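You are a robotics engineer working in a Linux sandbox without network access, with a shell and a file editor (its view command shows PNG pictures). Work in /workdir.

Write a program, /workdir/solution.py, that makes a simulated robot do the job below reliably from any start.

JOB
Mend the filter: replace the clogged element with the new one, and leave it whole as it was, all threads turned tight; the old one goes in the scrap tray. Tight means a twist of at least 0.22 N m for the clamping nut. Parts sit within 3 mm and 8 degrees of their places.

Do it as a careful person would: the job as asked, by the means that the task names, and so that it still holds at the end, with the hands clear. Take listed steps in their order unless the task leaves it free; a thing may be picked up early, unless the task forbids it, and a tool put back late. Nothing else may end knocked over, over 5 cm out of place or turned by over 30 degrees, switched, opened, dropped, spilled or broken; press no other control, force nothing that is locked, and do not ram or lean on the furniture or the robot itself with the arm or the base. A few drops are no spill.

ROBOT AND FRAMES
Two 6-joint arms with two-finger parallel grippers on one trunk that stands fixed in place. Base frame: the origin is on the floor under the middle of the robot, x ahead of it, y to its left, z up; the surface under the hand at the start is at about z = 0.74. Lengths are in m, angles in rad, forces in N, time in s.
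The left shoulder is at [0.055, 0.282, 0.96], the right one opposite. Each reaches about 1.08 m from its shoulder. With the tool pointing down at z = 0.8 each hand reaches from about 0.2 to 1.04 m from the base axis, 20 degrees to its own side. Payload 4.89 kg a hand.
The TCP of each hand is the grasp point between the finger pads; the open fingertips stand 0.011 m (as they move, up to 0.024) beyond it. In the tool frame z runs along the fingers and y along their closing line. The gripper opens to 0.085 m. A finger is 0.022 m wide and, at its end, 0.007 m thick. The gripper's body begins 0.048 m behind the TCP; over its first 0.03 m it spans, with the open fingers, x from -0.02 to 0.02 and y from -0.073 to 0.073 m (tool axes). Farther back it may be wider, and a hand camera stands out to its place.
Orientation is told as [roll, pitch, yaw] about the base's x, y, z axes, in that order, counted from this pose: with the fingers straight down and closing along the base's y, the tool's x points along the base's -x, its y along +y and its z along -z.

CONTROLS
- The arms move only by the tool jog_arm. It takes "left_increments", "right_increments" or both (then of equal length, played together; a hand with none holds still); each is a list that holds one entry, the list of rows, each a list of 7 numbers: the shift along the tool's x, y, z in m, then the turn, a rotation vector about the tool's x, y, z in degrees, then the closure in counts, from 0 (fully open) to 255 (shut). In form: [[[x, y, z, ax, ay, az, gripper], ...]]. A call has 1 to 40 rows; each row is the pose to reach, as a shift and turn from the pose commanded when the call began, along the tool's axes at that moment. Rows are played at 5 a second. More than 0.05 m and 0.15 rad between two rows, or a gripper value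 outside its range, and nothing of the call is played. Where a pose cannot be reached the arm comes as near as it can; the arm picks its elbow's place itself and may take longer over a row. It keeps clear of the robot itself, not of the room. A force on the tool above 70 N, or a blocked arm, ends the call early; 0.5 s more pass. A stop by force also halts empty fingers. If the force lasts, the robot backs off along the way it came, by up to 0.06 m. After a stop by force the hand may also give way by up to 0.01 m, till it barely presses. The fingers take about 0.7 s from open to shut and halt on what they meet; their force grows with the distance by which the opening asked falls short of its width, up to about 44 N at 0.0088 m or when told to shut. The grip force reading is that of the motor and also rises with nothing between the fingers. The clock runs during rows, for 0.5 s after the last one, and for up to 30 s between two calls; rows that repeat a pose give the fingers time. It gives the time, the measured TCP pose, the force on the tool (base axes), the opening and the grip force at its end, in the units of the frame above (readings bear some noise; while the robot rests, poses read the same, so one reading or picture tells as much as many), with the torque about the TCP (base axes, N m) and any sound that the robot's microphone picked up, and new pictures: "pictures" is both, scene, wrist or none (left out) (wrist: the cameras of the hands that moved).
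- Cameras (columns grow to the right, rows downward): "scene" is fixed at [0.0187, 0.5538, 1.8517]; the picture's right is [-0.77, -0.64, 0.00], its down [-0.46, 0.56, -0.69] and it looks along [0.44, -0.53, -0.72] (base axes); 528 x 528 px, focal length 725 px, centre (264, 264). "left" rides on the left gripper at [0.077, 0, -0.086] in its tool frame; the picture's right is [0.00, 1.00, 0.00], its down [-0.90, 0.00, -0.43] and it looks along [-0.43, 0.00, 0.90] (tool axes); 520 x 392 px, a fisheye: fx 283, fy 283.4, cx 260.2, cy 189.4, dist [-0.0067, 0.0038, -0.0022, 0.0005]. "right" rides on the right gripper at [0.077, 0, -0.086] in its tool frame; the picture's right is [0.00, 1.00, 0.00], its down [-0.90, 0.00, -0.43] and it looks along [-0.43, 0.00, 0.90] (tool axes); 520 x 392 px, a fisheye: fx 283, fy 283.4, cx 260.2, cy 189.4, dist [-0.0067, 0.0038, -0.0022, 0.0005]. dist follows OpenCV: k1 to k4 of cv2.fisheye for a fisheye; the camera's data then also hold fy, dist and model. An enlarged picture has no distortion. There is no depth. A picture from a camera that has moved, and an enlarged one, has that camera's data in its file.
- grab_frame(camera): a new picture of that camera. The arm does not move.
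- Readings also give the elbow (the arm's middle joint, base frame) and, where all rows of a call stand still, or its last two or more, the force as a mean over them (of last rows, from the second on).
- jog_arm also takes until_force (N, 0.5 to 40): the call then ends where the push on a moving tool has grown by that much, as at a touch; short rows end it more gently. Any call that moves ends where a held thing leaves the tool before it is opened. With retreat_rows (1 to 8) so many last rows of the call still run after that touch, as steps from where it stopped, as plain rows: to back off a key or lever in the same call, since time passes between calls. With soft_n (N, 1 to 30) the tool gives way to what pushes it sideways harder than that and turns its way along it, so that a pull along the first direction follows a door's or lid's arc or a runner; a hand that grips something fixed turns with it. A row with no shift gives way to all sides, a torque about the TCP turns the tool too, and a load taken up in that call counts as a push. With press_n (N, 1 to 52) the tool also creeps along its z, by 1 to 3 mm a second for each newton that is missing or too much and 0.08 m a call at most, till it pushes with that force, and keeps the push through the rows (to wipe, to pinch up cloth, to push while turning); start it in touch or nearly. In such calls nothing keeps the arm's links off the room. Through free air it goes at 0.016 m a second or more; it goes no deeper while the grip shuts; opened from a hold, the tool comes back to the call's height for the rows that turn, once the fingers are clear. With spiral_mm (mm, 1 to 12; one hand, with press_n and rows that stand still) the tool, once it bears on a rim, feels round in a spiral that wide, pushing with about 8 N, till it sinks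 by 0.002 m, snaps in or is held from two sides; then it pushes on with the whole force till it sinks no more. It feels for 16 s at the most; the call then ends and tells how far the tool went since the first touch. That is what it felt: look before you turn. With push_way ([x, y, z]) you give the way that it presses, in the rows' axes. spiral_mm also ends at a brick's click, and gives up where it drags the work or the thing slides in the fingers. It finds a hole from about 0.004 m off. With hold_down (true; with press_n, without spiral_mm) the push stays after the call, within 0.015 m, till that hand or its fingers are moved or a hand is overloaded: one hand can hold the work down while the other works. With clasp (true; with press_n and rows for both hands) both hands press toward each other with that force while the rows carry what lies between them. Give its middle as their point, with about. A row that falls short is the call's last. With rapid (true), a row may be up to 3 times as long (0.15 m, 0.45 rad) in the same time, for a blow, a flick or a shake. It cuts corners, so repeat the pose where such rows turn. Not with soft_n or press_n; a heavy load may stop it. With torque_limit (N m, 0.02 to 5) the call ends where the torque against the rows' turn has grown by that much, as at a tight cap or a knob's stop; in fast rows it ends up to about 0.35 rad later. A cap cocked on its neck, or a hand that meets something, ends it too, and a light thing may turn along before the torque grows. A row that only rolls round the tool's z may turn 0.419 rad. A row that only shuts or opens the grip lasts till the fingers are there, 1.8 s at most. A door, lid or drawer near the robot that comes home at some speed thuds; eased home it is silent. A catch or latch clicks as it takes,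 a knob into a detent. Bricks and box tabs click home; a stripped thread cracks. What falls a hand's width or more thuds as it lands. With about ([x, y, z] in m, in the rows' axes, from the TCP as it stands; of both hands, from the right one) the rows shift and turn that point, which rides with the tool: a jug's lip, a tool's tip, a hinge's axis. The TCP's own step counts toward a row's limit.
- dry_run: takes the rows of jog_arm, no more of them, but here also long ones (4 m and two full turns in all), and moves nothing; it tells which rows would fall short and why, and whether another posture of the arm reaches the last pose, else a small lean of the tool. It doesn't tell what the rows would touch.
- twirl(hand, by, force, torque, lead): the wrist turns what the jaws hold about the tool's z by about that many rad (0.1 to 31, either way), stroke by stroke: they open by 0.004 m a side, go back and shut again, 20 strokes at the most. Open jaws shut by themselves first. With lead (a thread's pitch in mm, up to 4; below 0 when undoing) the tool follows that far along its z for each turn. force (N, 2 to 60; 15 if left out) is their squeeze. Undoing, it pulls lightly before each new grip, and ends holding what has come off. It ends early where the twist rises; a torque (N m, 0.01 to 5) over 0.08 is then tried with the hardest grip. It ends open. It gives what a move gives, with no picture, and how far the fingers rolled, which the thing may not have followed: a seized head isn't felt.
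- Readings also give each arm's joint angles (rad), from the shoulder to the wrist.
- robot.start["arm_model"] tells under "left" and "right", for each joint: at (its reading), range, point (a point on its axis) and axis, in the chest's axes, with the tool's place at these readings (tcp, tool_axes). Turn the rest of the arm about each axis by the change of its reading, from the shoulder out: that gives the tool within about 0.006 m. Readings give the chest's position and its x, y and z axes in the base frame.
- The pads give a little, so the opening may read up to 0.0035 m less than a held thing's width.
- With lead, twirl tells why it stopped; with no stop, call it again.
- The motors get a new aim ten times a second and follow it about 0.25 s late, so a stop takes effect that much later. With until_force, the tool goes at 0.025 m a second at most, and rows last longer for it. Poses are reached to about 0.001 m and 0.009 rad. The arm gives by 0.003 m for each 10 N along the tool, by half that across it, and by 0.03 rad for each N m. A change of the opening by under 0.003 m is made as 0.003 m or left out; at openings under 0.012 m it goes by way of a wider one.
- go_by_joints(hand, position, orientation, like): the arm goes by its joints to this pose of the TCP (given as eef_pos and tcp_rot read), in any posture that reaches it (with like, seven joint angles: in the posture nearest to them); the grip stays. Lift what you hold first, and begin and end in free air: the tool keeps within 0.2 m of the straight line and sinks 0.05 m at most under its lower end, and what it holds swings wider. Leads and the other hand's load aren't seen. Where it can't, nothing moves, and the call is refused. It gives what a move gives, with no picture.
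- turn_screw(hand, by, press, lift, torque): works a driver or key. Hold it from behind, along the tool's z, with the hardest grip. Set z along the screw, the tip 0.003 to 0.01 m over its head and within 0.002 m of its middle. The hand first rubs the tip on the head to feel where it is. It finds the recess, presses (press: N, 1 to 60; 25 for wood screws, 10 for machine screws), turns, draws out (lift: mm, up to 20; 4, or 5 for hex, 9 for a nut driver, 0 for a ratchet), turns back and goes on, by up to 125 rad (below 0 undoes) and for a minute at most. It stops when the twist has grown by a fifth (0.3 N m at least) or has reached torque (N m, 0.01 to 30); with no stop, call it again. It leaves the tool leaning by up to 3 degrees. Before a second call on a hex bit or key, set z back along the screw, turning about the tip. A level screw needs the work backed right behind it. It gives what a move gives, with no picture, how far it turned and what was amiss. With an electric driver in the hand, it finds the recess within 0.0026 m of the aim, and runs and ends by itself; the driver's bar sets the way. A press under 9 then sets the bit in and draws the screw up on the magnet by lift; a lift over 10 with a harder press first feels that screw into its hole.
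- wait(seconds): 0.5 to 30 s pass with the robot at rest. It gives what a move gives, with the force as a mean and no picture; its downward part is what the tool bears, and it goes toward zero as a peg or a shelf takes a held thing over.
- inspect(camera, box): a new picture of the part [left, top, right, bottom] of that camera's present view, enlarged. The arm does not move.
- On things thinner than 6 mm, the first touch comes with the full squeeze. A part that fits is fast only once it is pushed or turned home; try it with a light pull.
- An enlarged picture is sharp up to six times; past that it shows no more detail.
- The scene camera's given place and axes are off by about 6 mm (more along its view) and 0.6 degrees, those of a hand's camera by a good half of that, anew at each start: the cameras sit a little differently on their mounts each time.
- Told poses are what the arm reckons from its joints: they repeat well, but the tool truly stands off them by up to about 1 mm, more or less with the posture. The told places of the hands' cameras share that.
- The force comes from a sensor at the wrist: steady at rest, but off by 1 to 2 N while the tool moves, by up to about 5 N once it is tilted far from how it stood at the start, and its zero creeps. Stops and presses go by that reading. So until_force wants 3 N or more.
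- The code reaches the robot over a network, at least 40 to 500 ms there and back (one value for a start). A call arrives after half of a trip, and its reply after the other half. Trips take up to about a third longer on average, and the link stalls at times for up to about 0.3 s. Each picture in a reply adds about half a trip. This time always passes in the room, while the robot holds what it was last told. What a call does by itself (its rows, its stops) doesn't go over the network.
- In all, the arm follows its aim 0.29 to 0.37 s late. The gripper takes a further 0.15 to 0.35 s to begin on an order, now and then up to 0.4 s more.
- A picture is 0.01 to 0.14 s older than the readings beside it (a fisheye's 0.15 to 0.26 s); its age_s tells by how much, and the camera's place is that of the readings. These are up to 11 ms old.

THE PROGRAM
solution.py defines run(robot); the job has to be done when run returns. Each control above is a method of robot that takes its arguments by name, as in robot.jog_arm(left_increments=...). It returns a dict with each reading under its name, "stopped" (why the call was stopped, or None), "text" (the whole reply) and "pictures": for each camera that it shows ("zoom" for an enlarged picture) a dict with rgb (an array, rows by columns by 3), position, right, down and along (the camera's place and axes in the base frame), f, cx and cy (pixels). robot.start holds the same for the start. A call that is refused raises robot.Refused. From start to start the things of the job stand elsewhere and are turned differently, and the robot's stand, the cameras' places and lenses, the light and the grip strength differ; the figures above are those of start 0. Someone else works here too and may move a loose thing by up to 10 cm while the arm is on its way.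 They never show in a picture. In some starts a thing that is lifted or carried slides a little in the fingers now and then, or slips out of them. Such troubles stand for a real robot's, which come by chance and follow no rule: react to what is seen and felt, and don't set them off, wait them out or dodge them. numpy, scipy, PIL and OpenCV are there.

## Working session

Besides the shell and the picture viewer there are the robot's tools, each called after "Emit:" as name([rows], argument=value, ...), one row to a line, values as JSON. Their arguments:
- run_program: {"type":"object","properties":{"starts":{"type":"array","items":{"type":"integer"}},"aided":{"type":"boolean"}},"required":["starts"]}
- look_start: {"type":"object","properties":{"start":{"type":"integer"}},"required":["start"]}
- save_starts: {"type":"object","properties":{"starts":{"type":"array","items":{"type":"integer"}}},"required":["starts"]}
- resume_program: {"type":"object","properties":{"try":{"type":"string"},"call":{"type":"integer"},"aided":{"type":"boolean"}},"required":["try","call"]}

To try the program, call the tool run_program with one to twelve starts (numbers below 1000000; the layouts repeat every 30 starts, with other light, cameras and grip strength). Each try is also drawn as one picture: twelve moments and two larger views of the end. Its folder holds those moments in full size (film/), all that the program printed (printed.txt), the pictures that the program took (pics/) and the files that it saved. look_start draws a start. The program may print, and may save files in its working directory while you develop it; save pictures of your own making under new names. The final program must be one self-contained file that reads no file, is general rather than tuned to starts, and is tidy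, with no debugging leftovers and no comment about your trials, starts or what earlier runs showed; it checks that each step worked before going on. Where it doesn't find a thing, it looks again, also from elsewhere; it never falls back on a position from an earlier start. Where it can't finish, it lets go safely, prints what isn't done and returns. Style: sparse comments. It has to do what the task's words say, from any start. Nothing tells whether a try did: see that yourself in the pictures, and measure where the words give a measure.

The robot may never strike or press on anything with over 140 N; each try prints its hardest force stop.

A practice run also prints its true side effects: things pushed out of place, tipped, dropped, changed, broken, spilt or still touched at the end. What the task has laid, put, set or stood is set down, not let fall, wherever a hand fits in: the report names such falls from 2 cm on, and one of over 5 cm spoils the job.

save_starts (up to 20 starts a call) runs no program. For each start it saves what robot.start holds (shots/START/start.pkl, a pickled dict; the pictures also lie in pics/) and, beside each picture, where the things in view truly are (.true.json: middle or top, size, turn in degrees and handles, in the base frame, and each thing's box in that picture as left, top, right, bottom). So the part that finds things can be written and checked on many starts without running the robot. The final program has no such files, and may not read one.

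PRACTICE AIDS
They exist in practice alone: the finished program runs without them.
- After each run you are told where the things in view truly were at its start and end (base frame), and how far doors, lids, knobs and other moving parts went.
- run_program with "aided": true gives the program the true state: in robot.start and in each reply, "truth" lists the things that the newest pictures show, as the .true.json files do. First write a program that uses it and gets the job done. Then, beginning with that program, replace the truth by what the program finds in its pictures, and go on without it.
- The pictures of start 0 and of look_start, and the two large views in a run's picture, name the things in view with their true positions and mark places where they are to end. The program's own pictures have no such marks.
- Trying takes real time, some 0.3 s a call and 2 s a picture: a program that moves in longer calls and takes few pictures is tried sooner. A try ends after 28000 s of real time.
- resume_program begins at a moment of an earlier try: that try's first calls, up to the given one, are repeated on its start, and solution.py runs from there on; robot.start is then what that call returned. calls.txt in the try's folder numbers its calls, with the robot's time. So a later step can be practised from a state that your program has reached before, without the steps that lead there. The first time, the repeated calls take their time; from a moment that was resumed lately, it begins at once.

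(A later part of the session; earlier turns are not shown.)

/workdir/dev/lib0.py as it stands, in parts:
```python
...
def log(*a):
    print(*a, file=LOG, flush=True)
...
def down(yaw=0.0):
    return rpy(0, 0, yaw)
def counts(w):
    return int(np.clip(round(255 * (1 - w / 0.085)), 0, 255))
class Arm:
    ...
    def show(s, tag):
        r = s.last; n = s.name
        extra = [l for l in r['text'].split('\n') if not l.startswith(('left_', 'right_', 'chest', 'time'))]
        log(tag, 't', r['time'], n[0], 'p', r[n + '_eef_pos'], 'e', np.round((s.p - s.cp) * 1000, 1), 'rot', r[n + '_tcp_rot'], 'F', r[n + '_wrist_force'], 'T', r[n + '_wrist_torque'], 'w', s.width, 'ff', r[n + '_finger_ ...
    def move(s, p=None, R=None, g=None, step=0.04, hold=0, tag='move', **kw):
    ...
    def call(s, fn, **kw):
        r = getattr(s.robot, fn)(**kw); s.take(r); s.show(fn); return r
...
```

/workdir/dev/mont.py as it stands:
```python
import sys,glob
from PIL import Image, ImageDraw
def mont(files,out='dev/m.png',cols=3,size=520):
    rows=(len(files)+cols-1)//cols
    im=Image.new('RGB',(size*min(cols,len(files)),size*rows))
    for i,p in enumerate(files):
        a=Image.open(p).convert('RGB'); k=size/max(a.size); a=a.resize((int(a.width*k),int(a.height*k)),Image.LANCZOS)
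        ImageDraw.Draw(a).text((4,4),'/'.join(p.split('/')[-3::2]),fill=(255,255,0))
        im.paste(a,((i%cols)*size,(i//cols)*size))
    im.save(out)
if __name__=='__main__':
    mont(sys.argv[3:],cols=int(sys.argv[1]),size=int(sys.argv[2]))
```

View /workdir/dev/m.png

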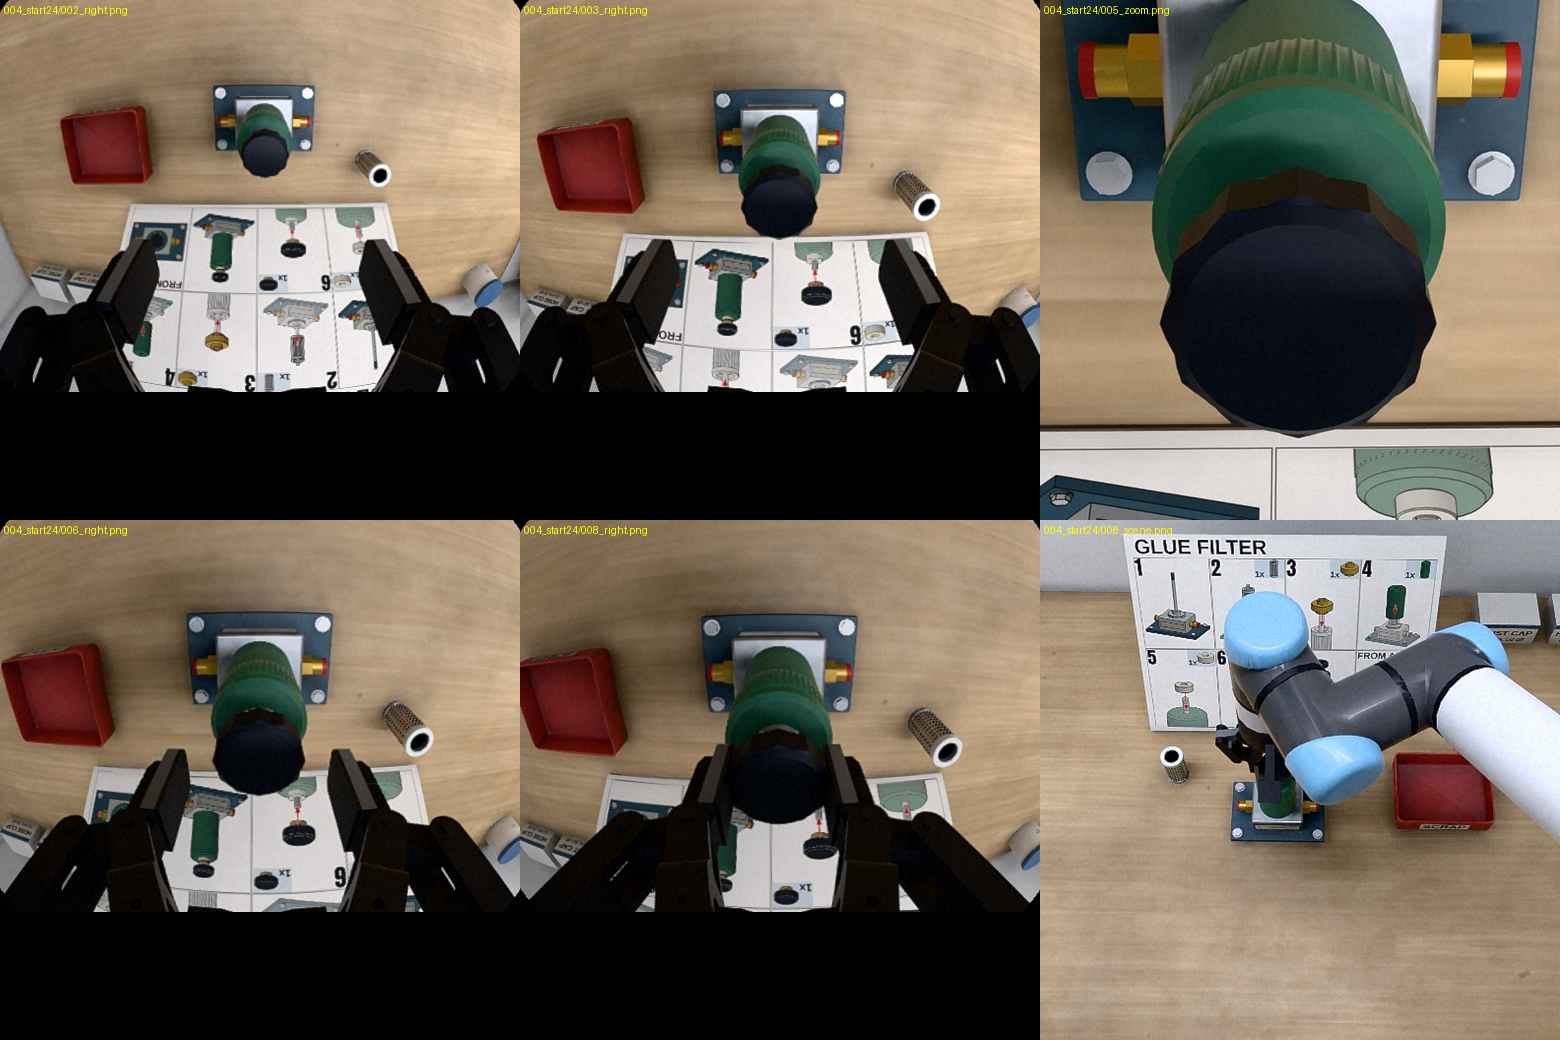

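```bash
cd /workdir; sed -i "s/not l.startswith(('left_', 'right_', 'chest', 'time'))/not l.startswith(('left_', 'right_', 'chest', 'time', 'left joints', 'right joints'))/" dev/lib0.py
cat >> dev/lib0.py <<'E'
CAMP = np.array([0.077, 0, -0.086])
def frame(z, x):
    z = np.array(z, float); z /= np.linalg.norm(z); x = np.array(x, float); x -= z * (x @ z); x /= np.linalg.norm(x)
    return np.c_[x, np.cross(z, x), z]
def fish_px(arm, P):
    q = arm.R.T @ (np.array(P) - arm.p) - CAMP
    v = np.array([q[1], -0.9026 * q[0] - 0.4305 * q[2], -0.4305 * q[0] + 0.9026 * q[2]])
    r = np.hypot(v[0], v[1]); th = np.arctan2(r, v[2])
    return np.array([260.2, 189.4]) + 283 * th * v[:2] / max(r, 1e-9), np.linalg.norm(v)
def zoom(arm, P, half):
    u, d = fish_px(arm, P); h = max(43, 283 * half / d)
    u = np.clip(u, [h, h], [520 - h, 392 - h])
    return arm.robot.inspect(camera=arm.name, box=[int(u[0] - h), int(u[1] - h), int(u[0] + h), int(u[1] + h)])
def ltruth(r):
    for t in r.get('truth', []):
        if t['name'] not in ('scrap tray', 'leaflet'): log('     ', t)
E
cat > dev/e2.py <<'E'
def run(robot):
    L, R = Arm(robot, 'left'), Arm(robot, 'right')
    c = np.array([0.595, 0.04])
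    R.move([*c, 0.95], down(3.0))
    R.move([*c, 0.95], down(0))
    L.move([c[0], c[1] + 0.2, 1.05], frame([0, -1, -1], [0, 1, -1]))
    L.move([c[0], c[1] + 0.16, 0.90], hold=2, pictures='wrist')
    ltruth(zoom(L, [*c, 0.88], 0.03))
    R.move([*c, 0.9125], hold=1)
    R.move(g=200, hold=2)
    ltruth(zoom(L, [*c, 0.89], 0.03))
    R.call('twirl', hand='right', by=-31.0, force=30, lead=-1.25)
    ltruth(zoom(L, [*c, 0.89], 0.03))
E
cat dev/lib0.py dev/e2.py > solution.py
```

```text
(no output)
```

Emit:
resume_program(try="runs/004_start24", call=11, aided=true)

```text
start 24: the program ran to its end; ended at 114 s after 10 calls; force stops 0; side effects: none; picture: runs/005_start24/film.png
truly, at the start (base frame, m): new element middle [0.654, 0.193, 0.772], turned -93.0 degrees; filter cover middle [0.595, 0.04, 0.829], turned -90.0 degrees; sealing washer middle [0.595, 0.04, 0.88], turned -90.0 degrees; clamping nut middle [0.595, 0.04, 0.897], turned -90.0 degrees; scrap tray top [0.625, -0.2, 0.744], turned -90.0 degrees; scrap tray middle [0.625, -0.2, 0.757], turned -90.0 degrees; leaflet middle [0.824, 0.032, 0.873], turned -89.0 degrees
truly, at the end (base frame, m): new element middle [0.654, 0.193, 0.772], turned -93.0 degrees; filter cover middle [0.595, 0.04, 0.829], turned -90.0 degrees; sealing washer middle [0.595, 0.04, 0.88], turned -90.0 degrees; clamping nut middle [0.595, 0.04, 0.901], turned -100.0 degrees; scrap tray top [0.625, -0.2, 0.744], turned -90.0 degrees; leaflet middle [0.824, 0.032, 0.873], turned -89.0 degrees; scrap tray middle [0.625, -0.2, 0.757], turned -90.0 degrees; round coil middle [0.555, 0.629, 0.758], turned -90.0 degrees
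```

```bash
cd /workdir; d=runs/005_start24; cat $d/log.txt | cut -c1-420; ls $d/pics/*.png; cat $d/calls.txt; python3 dev/mont.py 4 440 $(ls $d/pics/*.png | tail -n 4)
```

```text
move t 27.9 r p [0.5954, 0.0402, 0.9497] e [ 0.4  0.2 -0.3] rot [0.0, 0.0, 2.997] F [-0.2, -0.2, -0.5] T [0.02, -0.03, -0.01] w 0.0568 ff 0.0  
move t 33.2 r p [0.5956, 0.0402, 0.95] e [0.6 0.2 0. ] rot [-0.003, -0.002, 0.003] F [0.4, 0.1, -0.2] T [-0.01, 0.05, -0.03] w 0.0568 ff 0.0  
move t 36.7 l p [0.5948, 0.2393, 1.05] e [-0.2 -0.7  0. ] rot [-0.004, -0.787, -1.565] F [0.9, -0.8, 0.2] T [0.0, 0.14, -0.08] w 0.0853 ff 0.0  
move t 38.9 l p [0.5948, 0.2001, 0.8997] e [-0.2  0.1 -0.3] rot [0.003, -0.787, -1.571] F [1.4, -0.9, 0.0] T [0.01, 0.19, -0.12] w 0.0853 ff 0.0  
      {'name': 'new element', 'centre': [0.654, 0.193, 0.772], 'size': [0.032, 0.032, 0.064], 'yaw': -93.0, 'tilt': 0, 'foot_top_z': [0.74, 0.804]}
      {'name': 'filter cover', 'centre': [0.595, 0.04, 0.829], 'size': [0.052, 0.052, 0.094], 'yaw': -90.0, 'tilt': 0, 'foot_top_z': [0.782, 0.876]}
      {'name': 'sealing washer', 'centre': [0.595, 0.04, 0.88], 'size': [0.023, 0.023, 0.009], 'yaw': -90.0, 'tilt': 0, 'foot_top_z': [0.876, 0.885]}
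      {'name': 'clamping nut', 'centre': [0.595, 0.04, 0.898], 'size': [0.038, 0.038, 0.025], 'yaw': 82.0, 'tilt': 0, 'foot_top_z': [0.886, 0.911]}
      {'name': 'round coil', 'centre': [0.555, 0.629, 0.758], 'size': [0.063, 0.036, 0.036], 'yaw': -90.0, 'tilt': 0, 'foot_top_z': [0.74, 0.776]}
move t 40.8 r p [0.5949, 0.0401, 0.9122] e [-0.1  0.1 -0.3] rot [-0.001, -0.002, 0.005] F [0.5, 0.4, 0.3] T [-0.05, 0.06, -0.01] w 0.0568 ff 0.1  
move t 42.9 r p [0.5949, 0.0404, 0.9124] e [-0.1  0.4 -0.1] rot [-0.002, -0.002, -0.003] F [0.7, 1.3, 0.7] T [-0.03, 0.05, 0.01] w 0.0375 ff 31.6  
      {'name': 'new element', 'centre': [0.654, 0.193, 0.772], 'size': [0.032, 0.032, 0.064], 'yaw': -93.0, 'tilt': 0, 'foot_top_z': [0.74, 0.804]}
      {'name': 'filter cover', 'centre': [0.595, 0.04, 0.829], 'size': [0.052, 0.052, 0.094], 'yaw': -90.0, 'tilt': 0, 'foot_top_z': [0.782, 0.876]}
      {'name': 'sealing washer', 'centre': [0.595, 0.04, 0.88], 'size': [0.023, 0.023, 0.009], 'yaw': -90.0, 'tilt': 0, 'foot_top_z': [0.876, 0.885]}
      {'name': 'clamping nut', 'centre': [0.595, 0.04, 0.898], 'size': [0.038, 0.038, 0.025], 'yaw': 82.0, 'tilt': 0, 'foot_top_z': [0.886, 0.911]}
      {'name': 'round coil', 'centre': [0.555, 0.629, 0.758], 'size': [0.063, 0.036, 0.036], 'yaw': -90.0, 'tilt': 0, 'foot_top_z': [0.74, 0.776]}
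twirl t 113.4 r p [0.5946, 0.0405, 0.9165] e [-0.4  0.5  4. ] rot [0.002, -0.012, 3.135] F [-0.2, 0.3, -0.6] T [-0.03, -0.03, -0.02] w 0.0553 ff 0.2  ['fingers rolled: -15.708', 'strokes: 6']
      {'name': 'new element', 'centre': [0.654, 0.193, 0.772], 'size': [0.032, 0.032, 0.064], 'yaw': -93.0, 'tilt': 0, 'foot_top_z': [0.74, 0.804]}
      {'name': 'filter cover', 'centre': [0.595, 0.04, 0.829], 'size': [0.052, 0.052, 0.094], 'yaw': -90.0, 'tilt': 0, 'foot_top_z': [0.782, 0.876]}
      {'name': 'sealing washer', 'centre': [0.595, 0.04, 0.88], 'size': [0.023, 0.023, 0.009], 'yaw': -90.0, 'tilt': 0, 'foot_top_z': [0.876, 0.885]}
      {'name': 'clamping nut', 'centre': [0.595, 0.04, 0.901], 'size': [0.038, 0.038, 0.025], 'yaw': -100.0, 'tilt': 0, 'foot_top_z': [0.889, 0.914]}
      {'name': 'round coil', 'centre': [0.555, 0.629, 0.758], 'size': [0.063, 0.036, 0.036], 'yaw': -90.0, 'tilt': 0, 'foot_top_z': [0.74, 0.776]}
runs/005_start24/pics/015_right.png
runs/005_start24/pics/020_left.png
runs/005_start24/pics/022_zoom.png
runs/005_start24/pics/025_zoom.png
runs/005_start24/pics/028_zoom.png
1 1.6 s jog_arm
2 3.7 s jog_arm
3 5.8 s jog_arm
4 6.3 s inspect
5 8.0 s jog_arm
6 10.1 s jog_arm
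7 12.3 s jog_arm
8 12.9 s inspect
9 14.3 s wait
10 26.1 s twirl
11 26.6 s grab_frame
12 27.9 s jog_arm
13 33.2 s jog_arm
14 36.7 s jog_arm
15 38.9 s jog_arm
16 39.3 s inspect
17 40.8 s jog_arm
18 42.9 s jog_arm
19 43.2 s inspect
20 113.4 s twirl
21 113.7 s inspect
```

View /workdir/dev/m.png

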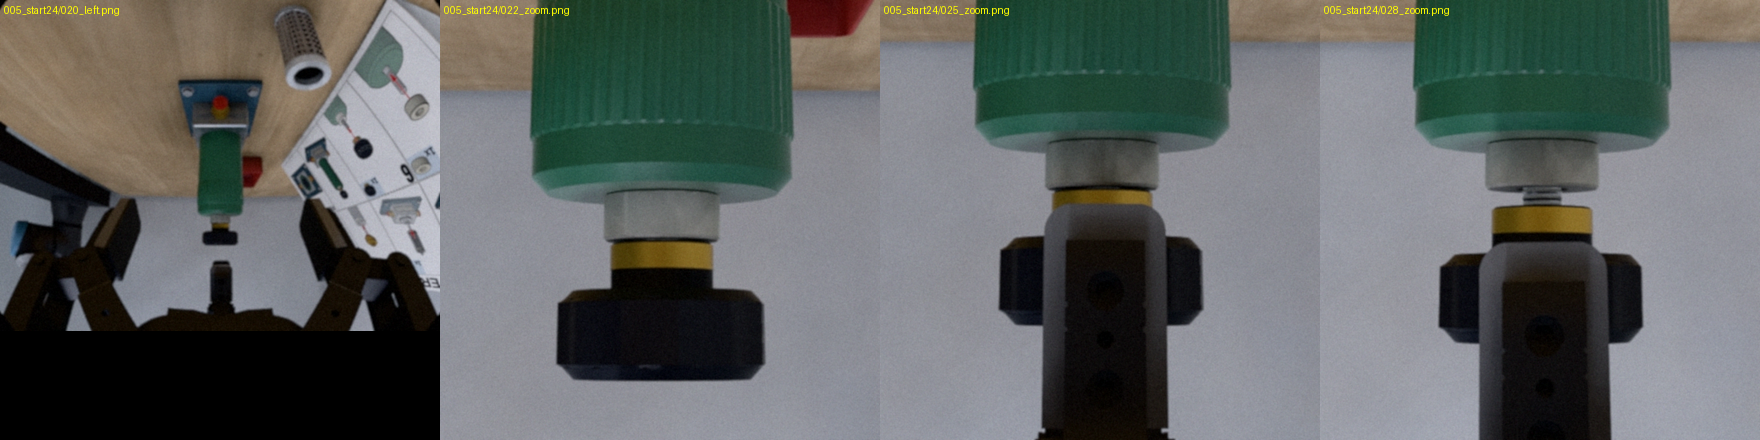

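```bash
cd /workdir; sed -i "s/if t\['name'\] not in ('scrap tray', 'leaflet'): log('     ', t)/if t['name'] not in ('scrap tray', 'leaflet', 'round coil') and SEEN.get(t['name']) != t: SEEN[t['name']] = t; log('     ', *t.values())/; s/^def ltruth/SEEN = {}\ndef ltruth/" dev/lib0.py
cat > dev/e3.py <<'E'
def run(robot):
    L, R = Arm(robot, 'left'), Arm(robot, 'right')
    c = np.array([0.595, 0.04])
    for i in range(4):
        r = R.call('twirl', hand='right', by=-31.0, force=30, lead=-1.25)
        ltruth(zoom(L, [*c, 0.90], 0.03))
        if R.last['right_finger_force'] > 5: break
E
cat dev/lib0.py dev/e3.py > solution.py
```

```text
(no output)
```

Emit:
resume_program(try="runs/005_start24", call=21, aided=true)

```text
start 24: the program ran to its end; ended at 230 s after 4 calls; force stops 0; side effects: gf knob is still touched; picture: runs/006_start24/film.png
truly, at the start (base frame, m): new element middle [0.654, 0.193, 0.772], turned -93.0 degrees; filter cover middle [0.595, 0.04, 0.829], turned -90.0 degrees; sealing washer middle [0.595, 0.04, 0.88], turned -90.0 degrees; clamping nut middle [0.595, 0.04, 0.897], turned -90.0 degrees; scrap tray top [0.625, -0.2, 0.744], turned -90.0 degrees; scrap tray middle [0.625, -0.2, 0.757], turned -90.0 degrees; leaflet middle [0.824, 0.032, 0.873], turned -89.0 degrees
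truly, at the end (base frame, m): new element middle [0.654, 0.193, 0.772], turned -93.0 degrees; filter cover middle [0.595, 0.04, 0.829], turned -90.0 degrees; sealing washer middle [0.595, 0.04, 0.88], turned -90.0 degrees; clamping nut middle [0.595, 0.04, 0.91], turned 79.0 degrees; scrap tray top [0.625, -0.2, 0.744], turned -90.0 degrees; leaflet middle [0.824, 0.032, 0.873], turned -89.0 degrees; scrap tray middle [0.625, -0.2, 0.757], turned -90.0 degrees; round coil middle [0.555, 0.629, 0.758], turned -90.0 degrees
```

```bash
cd /workdir; d=runs/006_start24; cat $d/log.txt | cut -c1-420; tail -n 4 $d/calls.txt; python3 dev/mont.py 4 440 $(ls $d/pics/*zoom.png | tail -n 4)
```

```text
twirl t 180.2 r p [0.5948, 0.0405, 0.9204] e [0.  0.  3.7] rot [0.002, -0.005, 3.131] F [-0.3, -0.1, 0.3] T [0.05, -0.02, -0.02] w 0.0553 ff 0.1  ['fingers rolled: -12.566', 'strokes: 5']
      new element [0.654, 0.193, 0.772] [0.032, 0.032, 0.064] -93.0 0 [0.74, 0.804]
      filter cover [0.595, 0.04, 0.829] [0.052, 0.052, 0.094] -90.0 0 [0.782, 0.876]
      sealing washer [0.595, 0.04, 0.88] [0.023, 0.023, 0.009] -90.0 0 [0.876, 0.885]
      clamping nut [0.595, 0.04, 0.904] [0.038, 0.038, 0.025] -101.0 0 [0.891, 0.916]
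twirl t 229.5 r p [0.5944, 0.0404, 0.9273] e [-0.4 -0.1 10.6] rot [0.002, 0.002, 3.128] F [-0.1, 0.4, -0.7] T [-0.04, -0.01, -0.01] w 0.0372 ff 31.3 it has come off its thread and is still held ['fingers rolled: -9.425', 'strokes: 4', 'stopped: it has come off its thread and is still held']
      clamping nut [0.595, 0.04, 0.91] [0.038, 0.038, 0.025] 79.0 0 [0.897, 0.922]
22 180.2 s twirl
23 180.5 s inspect
24 229.5 s twirl
25 229.8 s inspect
```

View /workdir/dev/m.png

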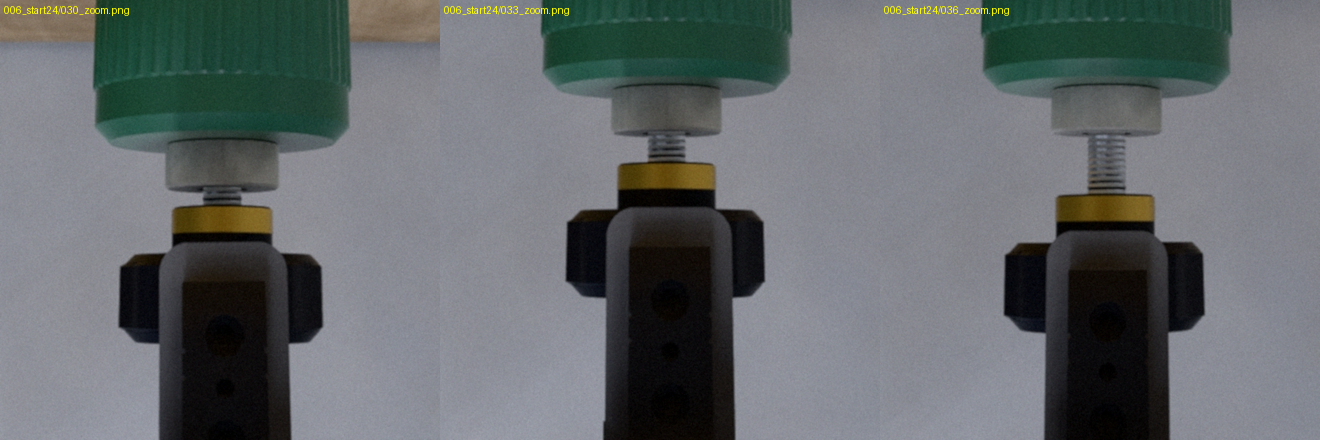

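```bash
cd /workdir; cat > dev/e4.py <<'E'
def run(robot):
    L, R = Arm(robot, 'left'), Arm(robot, 'right')
    R.g = 200
    c = np.array([0.595, 0.04])
    def put(xy, z, wopen, ztop=0.97):
        R.move([*xy, ztop], down())
        R.move([*xy, z + 0.008], hold=1)
        R.move([*xy, z - 0.006], step=0.002, until_force=4, tag='touch')
        R.move(g=counts(wopen), hold=1)
        R.move([*xy, 0.88], hold=1)
        ltruth(zoom(R, [*xy, 0.75], 0.04))
        R.move([*xy, 0.97])
    R.move([*c, 0.96], step=0.01)
    R.move(R=down(1.5)); R.move(R=down(0), hold=1)
    ltruth(zoom(L, [*c, 0.89], 0.03))
    put([0.46, -0.16], 0.77, 0.06)
    R.move([*c, 0.95], g=counts(0.045), hold=1)
    ltruth(zoom(R, [*c, 0.885], 0.02))
    R.move([*c, 0.901], hold=1, step=0.02)
    R.move(g=counts(0.015), hold=1)
    ltruth(zoom(L, [*c, 0.89], 0.03))
    R.move([*c, 0.95], hold=1, step=0.01)
    ltruth(zoom(R, R.p - [0, 0, 0.018], 0.02))
    put([0.46, -0.06], 0.765, 0.045)
    R.move([*c, 0.95], g=counts(0.075), hold=1)
    ltruth(zoom(R, [*c, 0.885], 0.03))
    R.move([*c, 0.865], hold=1, step=0.02)
    R.move(g=counts(0.044), hold=1)
    ltruth(zoom(L, [*c, 0.87], 0.04))
    R.move([*c, 1.0], hold=1, step=0.01)
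    ltruth(zoom(R, R.p - [0, 0, 0.02], 0.05))
    ltruth(zoom(L, [*c, 0.85], 0.07))
    put([0.46, 0.04], 0.823, 0.075, 1.0)
    R.move([*c, 0.95], g=counts(0.055), hold=1)
    ltruth(zoom(R, [*c, 0.865], 0.03))
    ltruth(zoom(L, [*c, 0.87], 0.035))
E
cat dev/lib0.py dev/e4.py > solution.py
```

```text
(no output)
```

Emit:
resume_program(try="runs/006_start24", call=25, aided=true)

```text
start 24: the program ran to its end; ended at 300 s after 43 calls; force stops 0; side effects: none; picture: runs/007_start24/film.png
truly, at the start (base frame, m): new element middle [0.654, 0.193, 0.772], turned -93.0 degrees; filter cover middle [0.595, 0.04, 0.829], turned -90.0 degrees; sealing washer middle [0.595, 0.04, 0.88], turned -90.0 degrees; clamping nut middle [0.595, 0.04, 0.897], turned -90.0 degrees; scrap tray top [0.625, -0.2, 0.744], turned -90.0 degrees; scrap tray middle [0.625, -0.2, 0.757], turned -90.0 degrees; leaflet middle [0.824, 0.032, 0.873], turned -89.0 degrees
truly, at the end (base frame, m): new element middle [0.654, 0.193, 0.772], turned -93.0 degrees; element retainer middle [0.595, 0.04, 0.857], turned -90.0 degrees; filter cover middle [0.46, 0.039, 0.787], turned -91.0 degrees; sealing washer middle [0.461, -0.06, 0.744], turned -89.0 degrees; clamping nut middle [0.461, -0.161, 0.752], turned -100.0 degrees; clogged element middle [0.595, 0.04, 0.82], turned -90.0 degrees; scrap tray top [0.625, -0.2, 0.744], turned -90.0 degrees; leaflet middle [0.824, 0.032, 0.873], turned -89.0 degrees; scrap tray middle [0.625, -0.2, 0.757], turned -90.0 degrees; round coil middle [0.555, 0.629, 0.758], turned -90.0 degrees
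```

```bash
cd /workdir; d=runs/007_start24; grep -v "^move.*F \[-\?[01]\.., -\?[01]\.., -\?[01]\..\].*ff 0" $d/log.txt | cut -c1-260; tail -n 1 $d/calls.txt; python3 dev/mont.py 5 400 $(ls $d/pics/*zoom.png | tail -n 13)
```

```text
move t 231.7 r p [0.5951, 0.0403, 0.9605] e [0.1 0.3 0.5] rot [0.001, 0.0, 3.128] F [0.1, 0.4, -0.2] T [-0.05, 0.02, -0.02] w 0.0372 ff 31.3  
move t 235.0 r p [0.5953, 0.0402, 0.9604] e [0.3 0.2 0.4] rot [0.0, 0.002, 1.505] F [0.1, 0.4, -0.9] T [-0.04, 0.02, -0.02] w 0.0372 ff 31.9  
move t 238.3 r p [0.5953, 0.0401, 0.96] e [0.3 0.1 0. ] rot [-0.001, 0.002, 0.007] F [0.2, 0.2, -0.9] T [0.0, 0.05, 0.0] w 0.0372 ff 31.1  
      new element [0.654, 0.193, 0.772] [0.032, 0.032, 0.064] -93.0 0 [0.74, 0.804]
      filter cover [0.595, 0.04, 0.829] [0.052, 0.052, 0.094] -90.0 0 [0.782, 0.876]
      sealing washer [0.595, 0.04, 0.88] [0.023, 0.023, 0.009] -90.0 0 [0.876, 0.885]
      clamping nut [0.595, 0.04, 0.942] [0.038, 0.038, 0.025] -100.0 0 [0.93, 0.955]
move t 241.1 r p [0.4603, -0.1602, 0.9706] e [ 0.3 -0.2  0.6] rot [-0.002, 0.0, -0.002] F [-0.3, 0.7, -0.3] T [-0.09, -0.02, -0.01] w 0.0372 ff 30.9  
move t 243.2 r p [0.4603, -0.1607, 0.7788] e [ 0.3 -0.7  0.8] rot [-0.002, 0.002, 0.0] F [-0.2, 0.0, 0.1] T [0.01, -0.02, -0.01] w 0.0372 ff 31.4  
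touch t 245.4 r p [0.4606, -0.1604, 0.7704] e [ 0.6 -0.4  6.4] rot [-0.002, 0.002, -0.002] F [0.3, -0.3, 0.7] T [0.05, 0.04, 0.0] w 0.0372 ff 31.7 stopped in row 7 (right hand): the force on the tool changed by as much as was asked; the commanded pose now lies
      clamping nut [0.461, -0.161, 0.752] [0.038, 0.038, 0.025] -100.0 0 [0.74, 0.765]
move t 258.2 r p [0.5936, 0.0405, 0.9014] e [-1.4  0.5  0.4] rot [-0.002, 0.0, -0.002] F [-0.5, 0.6, -0.1] T [-0.06, -0.06, -0.01] w 0.0227 ff 30.8  
      sealing washer [0.595, 0.04, 0.881] [0.023, 0.023, 0.009] -90.0 0 [0.876, 0.885]
move t 260.8 r p [0.5937, 0.0404, 0.9502] e [-1.3  0.4  0.2] rot [-0.002, 0.0, -0.002] F [-0.2, 0.1, -0.2] T [0.0, -0.04, -0.02] w 0.0227 ff 31.1  
      sealing washer [0.595, 0.04, 0.929] [0.023, 0.023, 0.009] -90.0 0 [0.925, 0.934]
move t 263.4 r p [0.4593, -0.0602, 0.9693] e [-0.7 -0.2 -0.7] rot [-0.002, 0.0, 0.005] F [0.1, 0.7, -0.5] T [-0.04, 0.02, -0.03] w 0.0227 ff 31.6  
move t 265.5 r p [0.4593, -0.0599, 0.7727] e [-0.7  0.1 -0.3] rot [0.0, 0.0, 0.007] F [-0.1, 0.1, -0.1] T [0.0, 0.01, 0.0] w 0.0227 ff 31.0  
touch t 267.7 r p [0.4593, -0.06, 0.7656] e [-0.7  0.   6.6] rot [-0.002, 0.0, 0.007] F [0.0, 0.2, -0.4] T [-0.01, -0.01, 0.01] w 0.0227 ff 31.1 stopped in row 7 (right hand): the force on the tool changed by as much as was asked; the commanded pose now lies o
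      sealing washer [0.461, -0.06, 0.744] [0.023, 0.023, 0.009] -89.0 0 [0.74, 0.749]
      element retainer [0.595, 0.04, 0.857] [0.032, 0.032, 0.022] -90.0 0 [0.846, 0.868]
move t 280.3 r p [0.5952, 0.0395, 0.8654] e [ 0.2 -0.5  0.4] rot [0.0, 0.0, 0.007] F [-0.1, 0.8, 0.9] T [-0.06, 0.02, 0.01] w 0.052 ff 31.5  
      filter cover [0.595, 0.039, 0.829] [0.052, 0.052, 0.094] -90.0 0 [0.782, 0.876]
move t 284.6 r p [0.5946, 0.0392, 1.0005] e [-0.4 -0.8  0.5] rot [0.0, 0.0, 0.007] F [-0.1, 0.3, -2.1] T [-0.02, 0.0, -0.04] w 0.052 ff 31.5  
      filter cover [0.594, 0.039, 0.964] [0.052, 0.052, 0.094] -90.0 0 [0.917, 1.011]
      clogged element [0.595, 0.04, 0.82] [0.032, 0.032, 0.064] -90.0 0 [0.788, 0.852]
move t 287.3 r p [0.4602, 0.0389, 1.0006] e [ 0.2 -1.1  0.6] rot [0.001, 0.002, -0.002] F [0.0, -0.1, -2.3] T [0.04, -0.02, -0.01] w 0.052 ff 31.1  
move t 289.4 r p [0.4596, 0.0396, 0.8309] e [-0.4 -0.4 -0.1] rot [0.001, 0.0, 0.0] F [-0.2, 0.4, -2.1] T [-0.04, -0.03, -0.01] w 0.052 ff 32.0  
touch t 291.7 r p [0.4606, 0.0398, 0.8234] e [ 0.6 -0.2  6.4] rot [0.0, 0.0, -0.002] F [0.2, -0.3, -0.3] T [0.03, 0.02, 0.01] w 0.052 ff 31.7 stopped in row 7 (right hand): the force on the tool changed by as much as was asked; the commanded pose now lies on t
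      filter cover [0.46, 0.039, 0.787] [0.052, 0.052, 0.094] -91.0 0 [0.74, 0.834]
68 299.5 s inspect
```

View /workdir/dev/m.png

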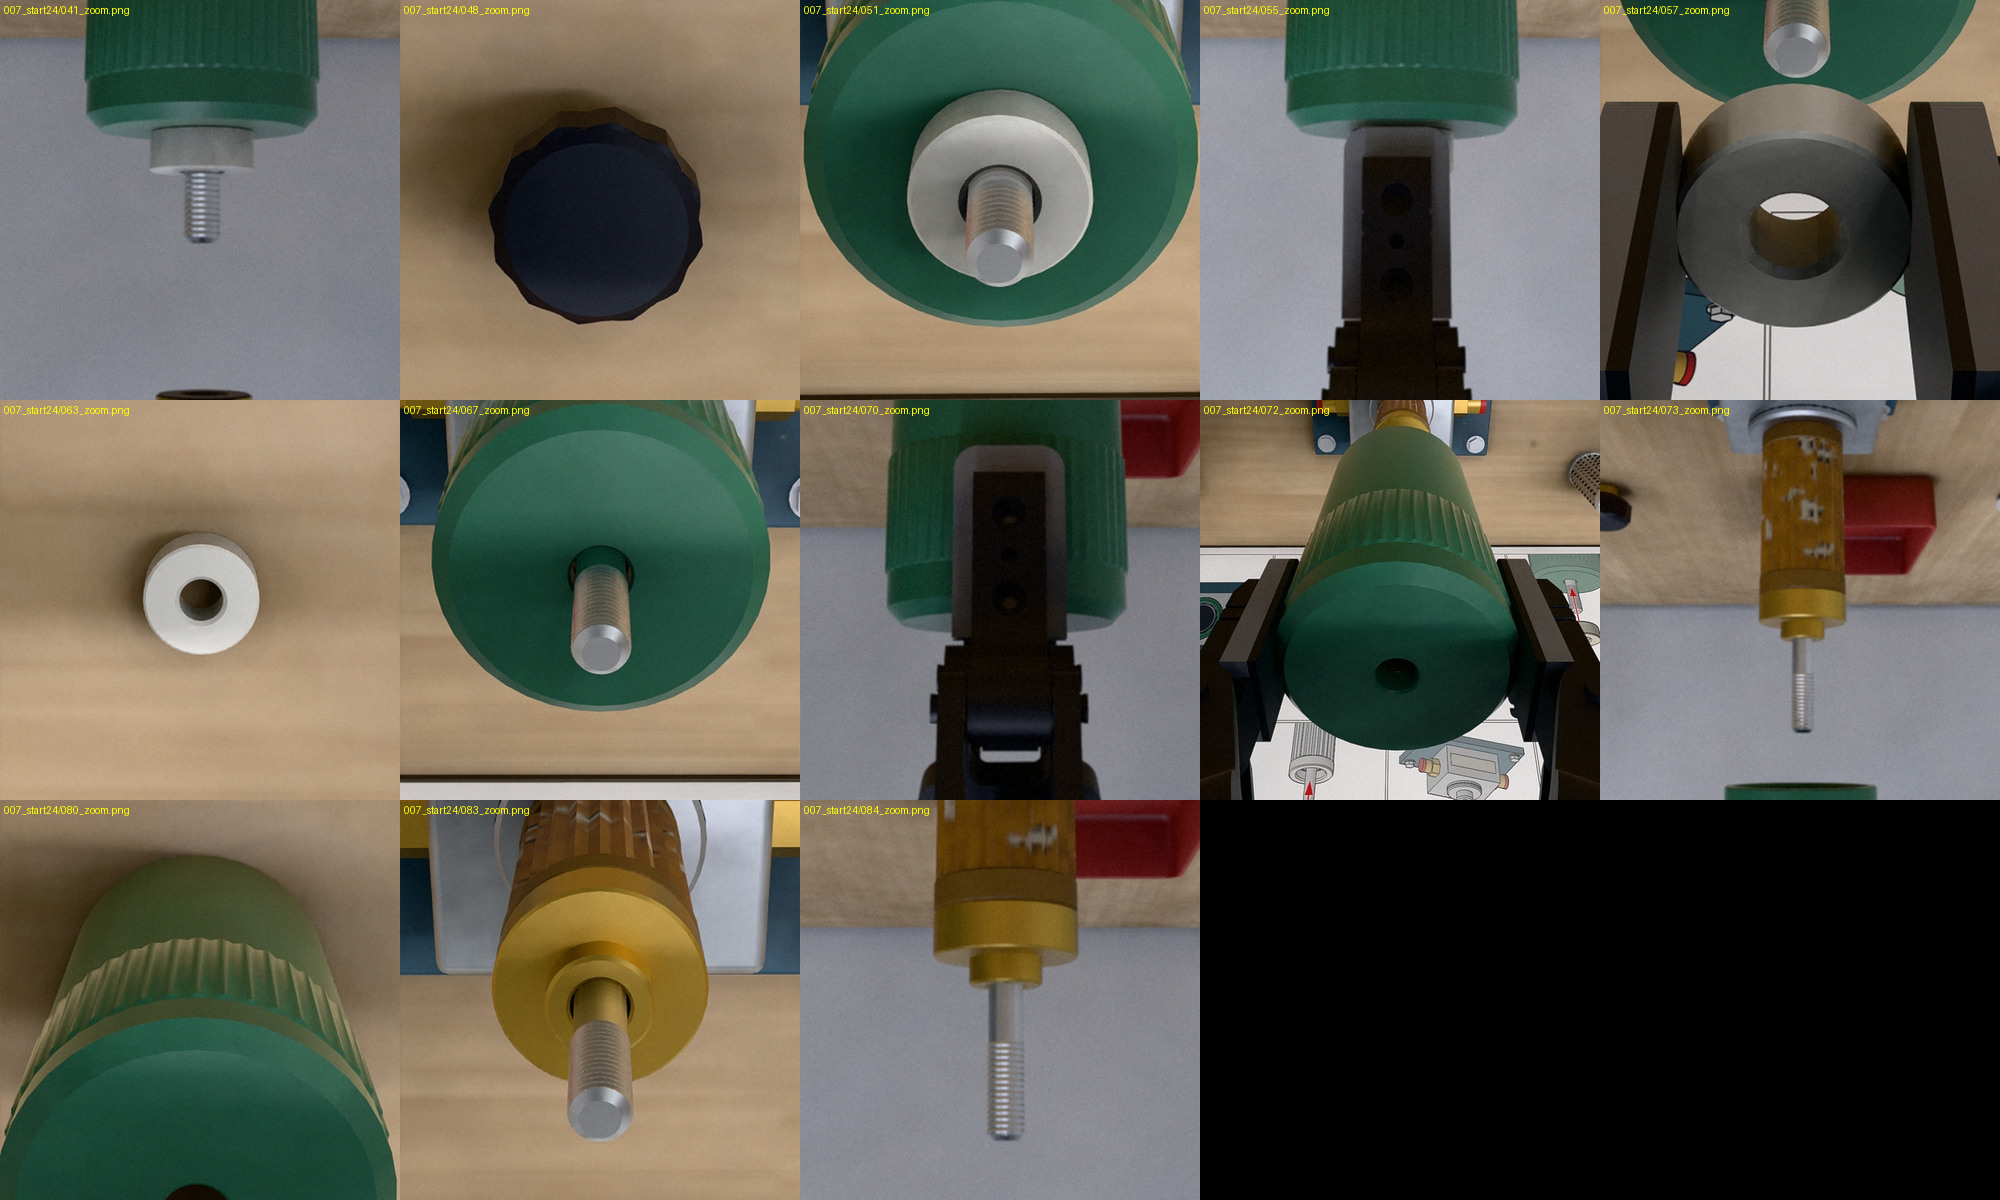

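```bash
cd /workdir; cat > dev/e5.py <<'E'
def run(robot):
    L, R = Arm(robot, 'left'), Arm(robot, 'right')
    c = np.array([0.595, 0.04])
    def put(xy, z, wopen, ztop=0.97):
        R.move([*xy, ztop], down())
        R.move([*xy, z + 0.008], hold=1)
        r = R.move([*xy, z - 0.006], step=0.002, until_force=4, tag='touch')
        print(r['stopped'])
        R.move(g=counts(wopen), hold=1)
        R.move([*xy, 0.88], hold=1)
        ltruth(zoom(R, [*xy, z-0.02], 0.04))
        R.move([*xy, 0.97])
    R.move([*c, 0.8765], hold=1, step=0.02)
    R.move(g=counts(0.024), hold=1)
    ltruth(zoom(L, [*c, 0.86], 0.03))
    R.move([*c, 0.945], hold=1, step=0.01)
    ltruth(zoom(R, R.p - [0, 0, 0.018], 0.025))
    ltruth(zoom(L, [*c, 0.915], 0.03))
    put([0.37, -0.1], 0.7705, 0.055)
    R.move([*c, 0.95], hold=1)
    ltruth(zoom(R, [*c, 0.865], 0.03))
    R.move([*c, 0.862], hold=1, step=0.02, until_force=8)
    R.move(g=counts(0.026), hold=1)
    ltruth(zoom(L, [*c, 0.87], 0.04))
    R.move([*c, 1.0], hold=1, step=0.01)
    ltruth(zoom(R, R.p - [0, 0, 0.03], 0.04))
    ltruth(zoom(L, [*c, 0.79], 0.04))
    put([0.625, -0.2], 0.818, 0.055, 1.0)
    R.move([*c, 0.93], hold=1)
    ltruth(zoom(R, [*c, 0.79], 0.04))
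    ltruth(zoom(R, [*c, 0.901], 0.012))
    ltruth(zoom(L, [0.654, 0.193, 0.78], 0.045))
E
cat dev/lib0.py dev/e5.py > solution.py
```

```text
(no output)
```

Emit:
resume_program(try="runs/007_start24", call=68, aided=true)

```text
start 24: the program ran to its end; ended at 350 s after 32 calls; force stops 0; side effects: none; picture: runs/008_start24/film.png
truly, at the start (base frame, m): new element middle [0.654, 0.193, 0.772], turned -93.0 degrees; filter cover middle [0.595, 0.04, 0.829], turned -90.0 degrees; sealing washer middle [0.595, 0.04, 0.88], turned -90.0 degrees; clamping nut middle [0.595, 0.04, 0.897], turned -90.0 degrees; scrap tray top [0.625, -0.2, 0.744], turned -90.0 degrees; scrap tray middle [0.625, -0.2, 0.757], turned -90.0 degrees; leaflet middle [0.824, 0.032, 0.873], turned -89.0 degrees
truly, at the end (base frame, m): new element middle [0.654, 0.193, 0.772], turned -93.0 degrees; element retainer middle [0.37, -0.099, 0.751], turned -90.0 degrees; filter cover middle [0.46, 0.039, 0.787], turned -91.0 degrees; sealing washer middle [0.461, -0.06, 0.744], turned -89.0 degrees; clamping nut middle [0.461, -0.161, 0.752], turned -100.0 degrees; clogged element middle [0.595, 0.04, 0.82], turned -91.0 degrees; scrap tray top [0.625, -0.2, 0.744], turned -90.0 degrees; leaflet middle [0.824, 0.032, 0.873], turned -89.0 degrees; scrap tray middle [0.625, -0.2, 0.757], turned -90.0 degrees
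stopped in row 6 (right hand): the force on the tool changed by as much as was asked; the commanded pose now lies on the row's line, as far along as the tool got
None
```

```bash
cd /workdir; d=runs/008_start24; grep -v "^move.*F \[-\?[01]\.., -\?[01]\.., -\?[01]\..\].*ff 0" $d/log.txt | cut -c1-200; tail -n 1 $d/calls.txt; python3 dev/mont.py 4 400 $(ls $d/pics/*zoom.png | tail -n 12)
```

```text
move t 304.1 r p [0.5952, 0.04, 0.8769] e [0.2 0.  0.4] rot [0.0, 0.0, -0.002] F [0.5, 0.3, 0.3] T [-0.04, 0.08, 0.0] w 0.032 ff 31.7  
      new element [0.654, 0.193, 0.772] [0.032, 0.032, 0.064] -93.0 0 [0.74, 0.804]
      element retainer [0.595, 0.04, 0.857] [0.032, 0.032, 0.022] -90.0 0 [0.846, 0.868]
      filter cover [0.46, 0.039, 0.787] [0.052, 0.052, 0.094] -91.0 0 [0.74, 0.834]
      sealing washer [0.461, -0.06, 0.744] [0.023, 0.023, 0.009] -89.0 0 [0.74, 0.749]
      clamping nut [0.461, -0.161, 0.752] [0.038, 0.038, 0.025] -100.0 0 [0.74, 0.765]
      clogged element [0.595, 0.04, 0.82] [0.032, 0.032, 0.064] -90.0 0 [0.788, 0.852]
move t 307.1 r p [0.5951, 0.0399, 0.9455] e [ 0.1 -0.1  0.5] rot [0.0, 0.0, -0.002] F [0.2, 0.3, -1.7] T [-0.04, 0.05, -0.03] w 0.032 ff 31.6  
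      element retainer [0.595, 0.039, 0.925] [0.032, 0.032, 0.022] -90.0 0 [0.914, 0.936]
move t 310.3 r p [0.3697, -0.0998, 0.9691] e [-0.3  0.2 -0.9] rot [0.0, 0.0, -0.002] F [-0.4, 0.1, -0.9] T [0.0, -0.04, -0.02] w 0.032 ff 30.7  
move t 312.4 r p [0.3692, -0.099, 0.7782] e [-0.8  1.  -0.3] rot [0.005, -0.002, -0.002] F [-0.3, 0.2, -0.4] T [-0.01, -0.02, 0.0] w 0.032 ff 31.2  
touch t 314.4 r p [0.3701, -0.0991, 0.771] e [0.1 0.9 6.5] rot [0.004, -0.002, -0.002] F [-0.1, 0.1, 1.1] T [0.02, -0.04, 0.0] w 0.032 ff 31.6 stopped in row 6 (right hand): the force on the tool chan
      element retainer [0.37, -0.099, 0.751] [0.032, 0.032, 0.022] -90.0 0 [0.74, 0.762]
move t 330.1 r p [0.5954, 0.0404, 0.862] e [0.4 0.4 0. ] rot [0.004, -0.002, -0.002] F [0.0, 0.0, 0.7] T [0.03, 0.02, 0.02] w 0.032 ff 19.4  
      clogged element [0.595, 0.04, 0.82] [0.032, 0.032, 0.064] -91.0 0 [0.788, 0.852]
touch t 340.8 r p [0.6257, -0.1997, 0.8118] e [ 0.7  0.3 -0.2] rot [0.0, -0.002, 0.0] F [0.5, 0.1, 0.6] T [-0.02, 0.09, 0.01] w 0.0248 ff 0.1  
      dust cap carton [0.93, -0.32, 0.766] [0.095, 0.062, 0.052] -90.0 0 [0.74, 0.792]
      hose clip carton [0.93, -0.44, 0.766] [0.095, 0.062, 0.052] -90.0 0 [0.74, 0.792]
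100 349.9 s inspect
```

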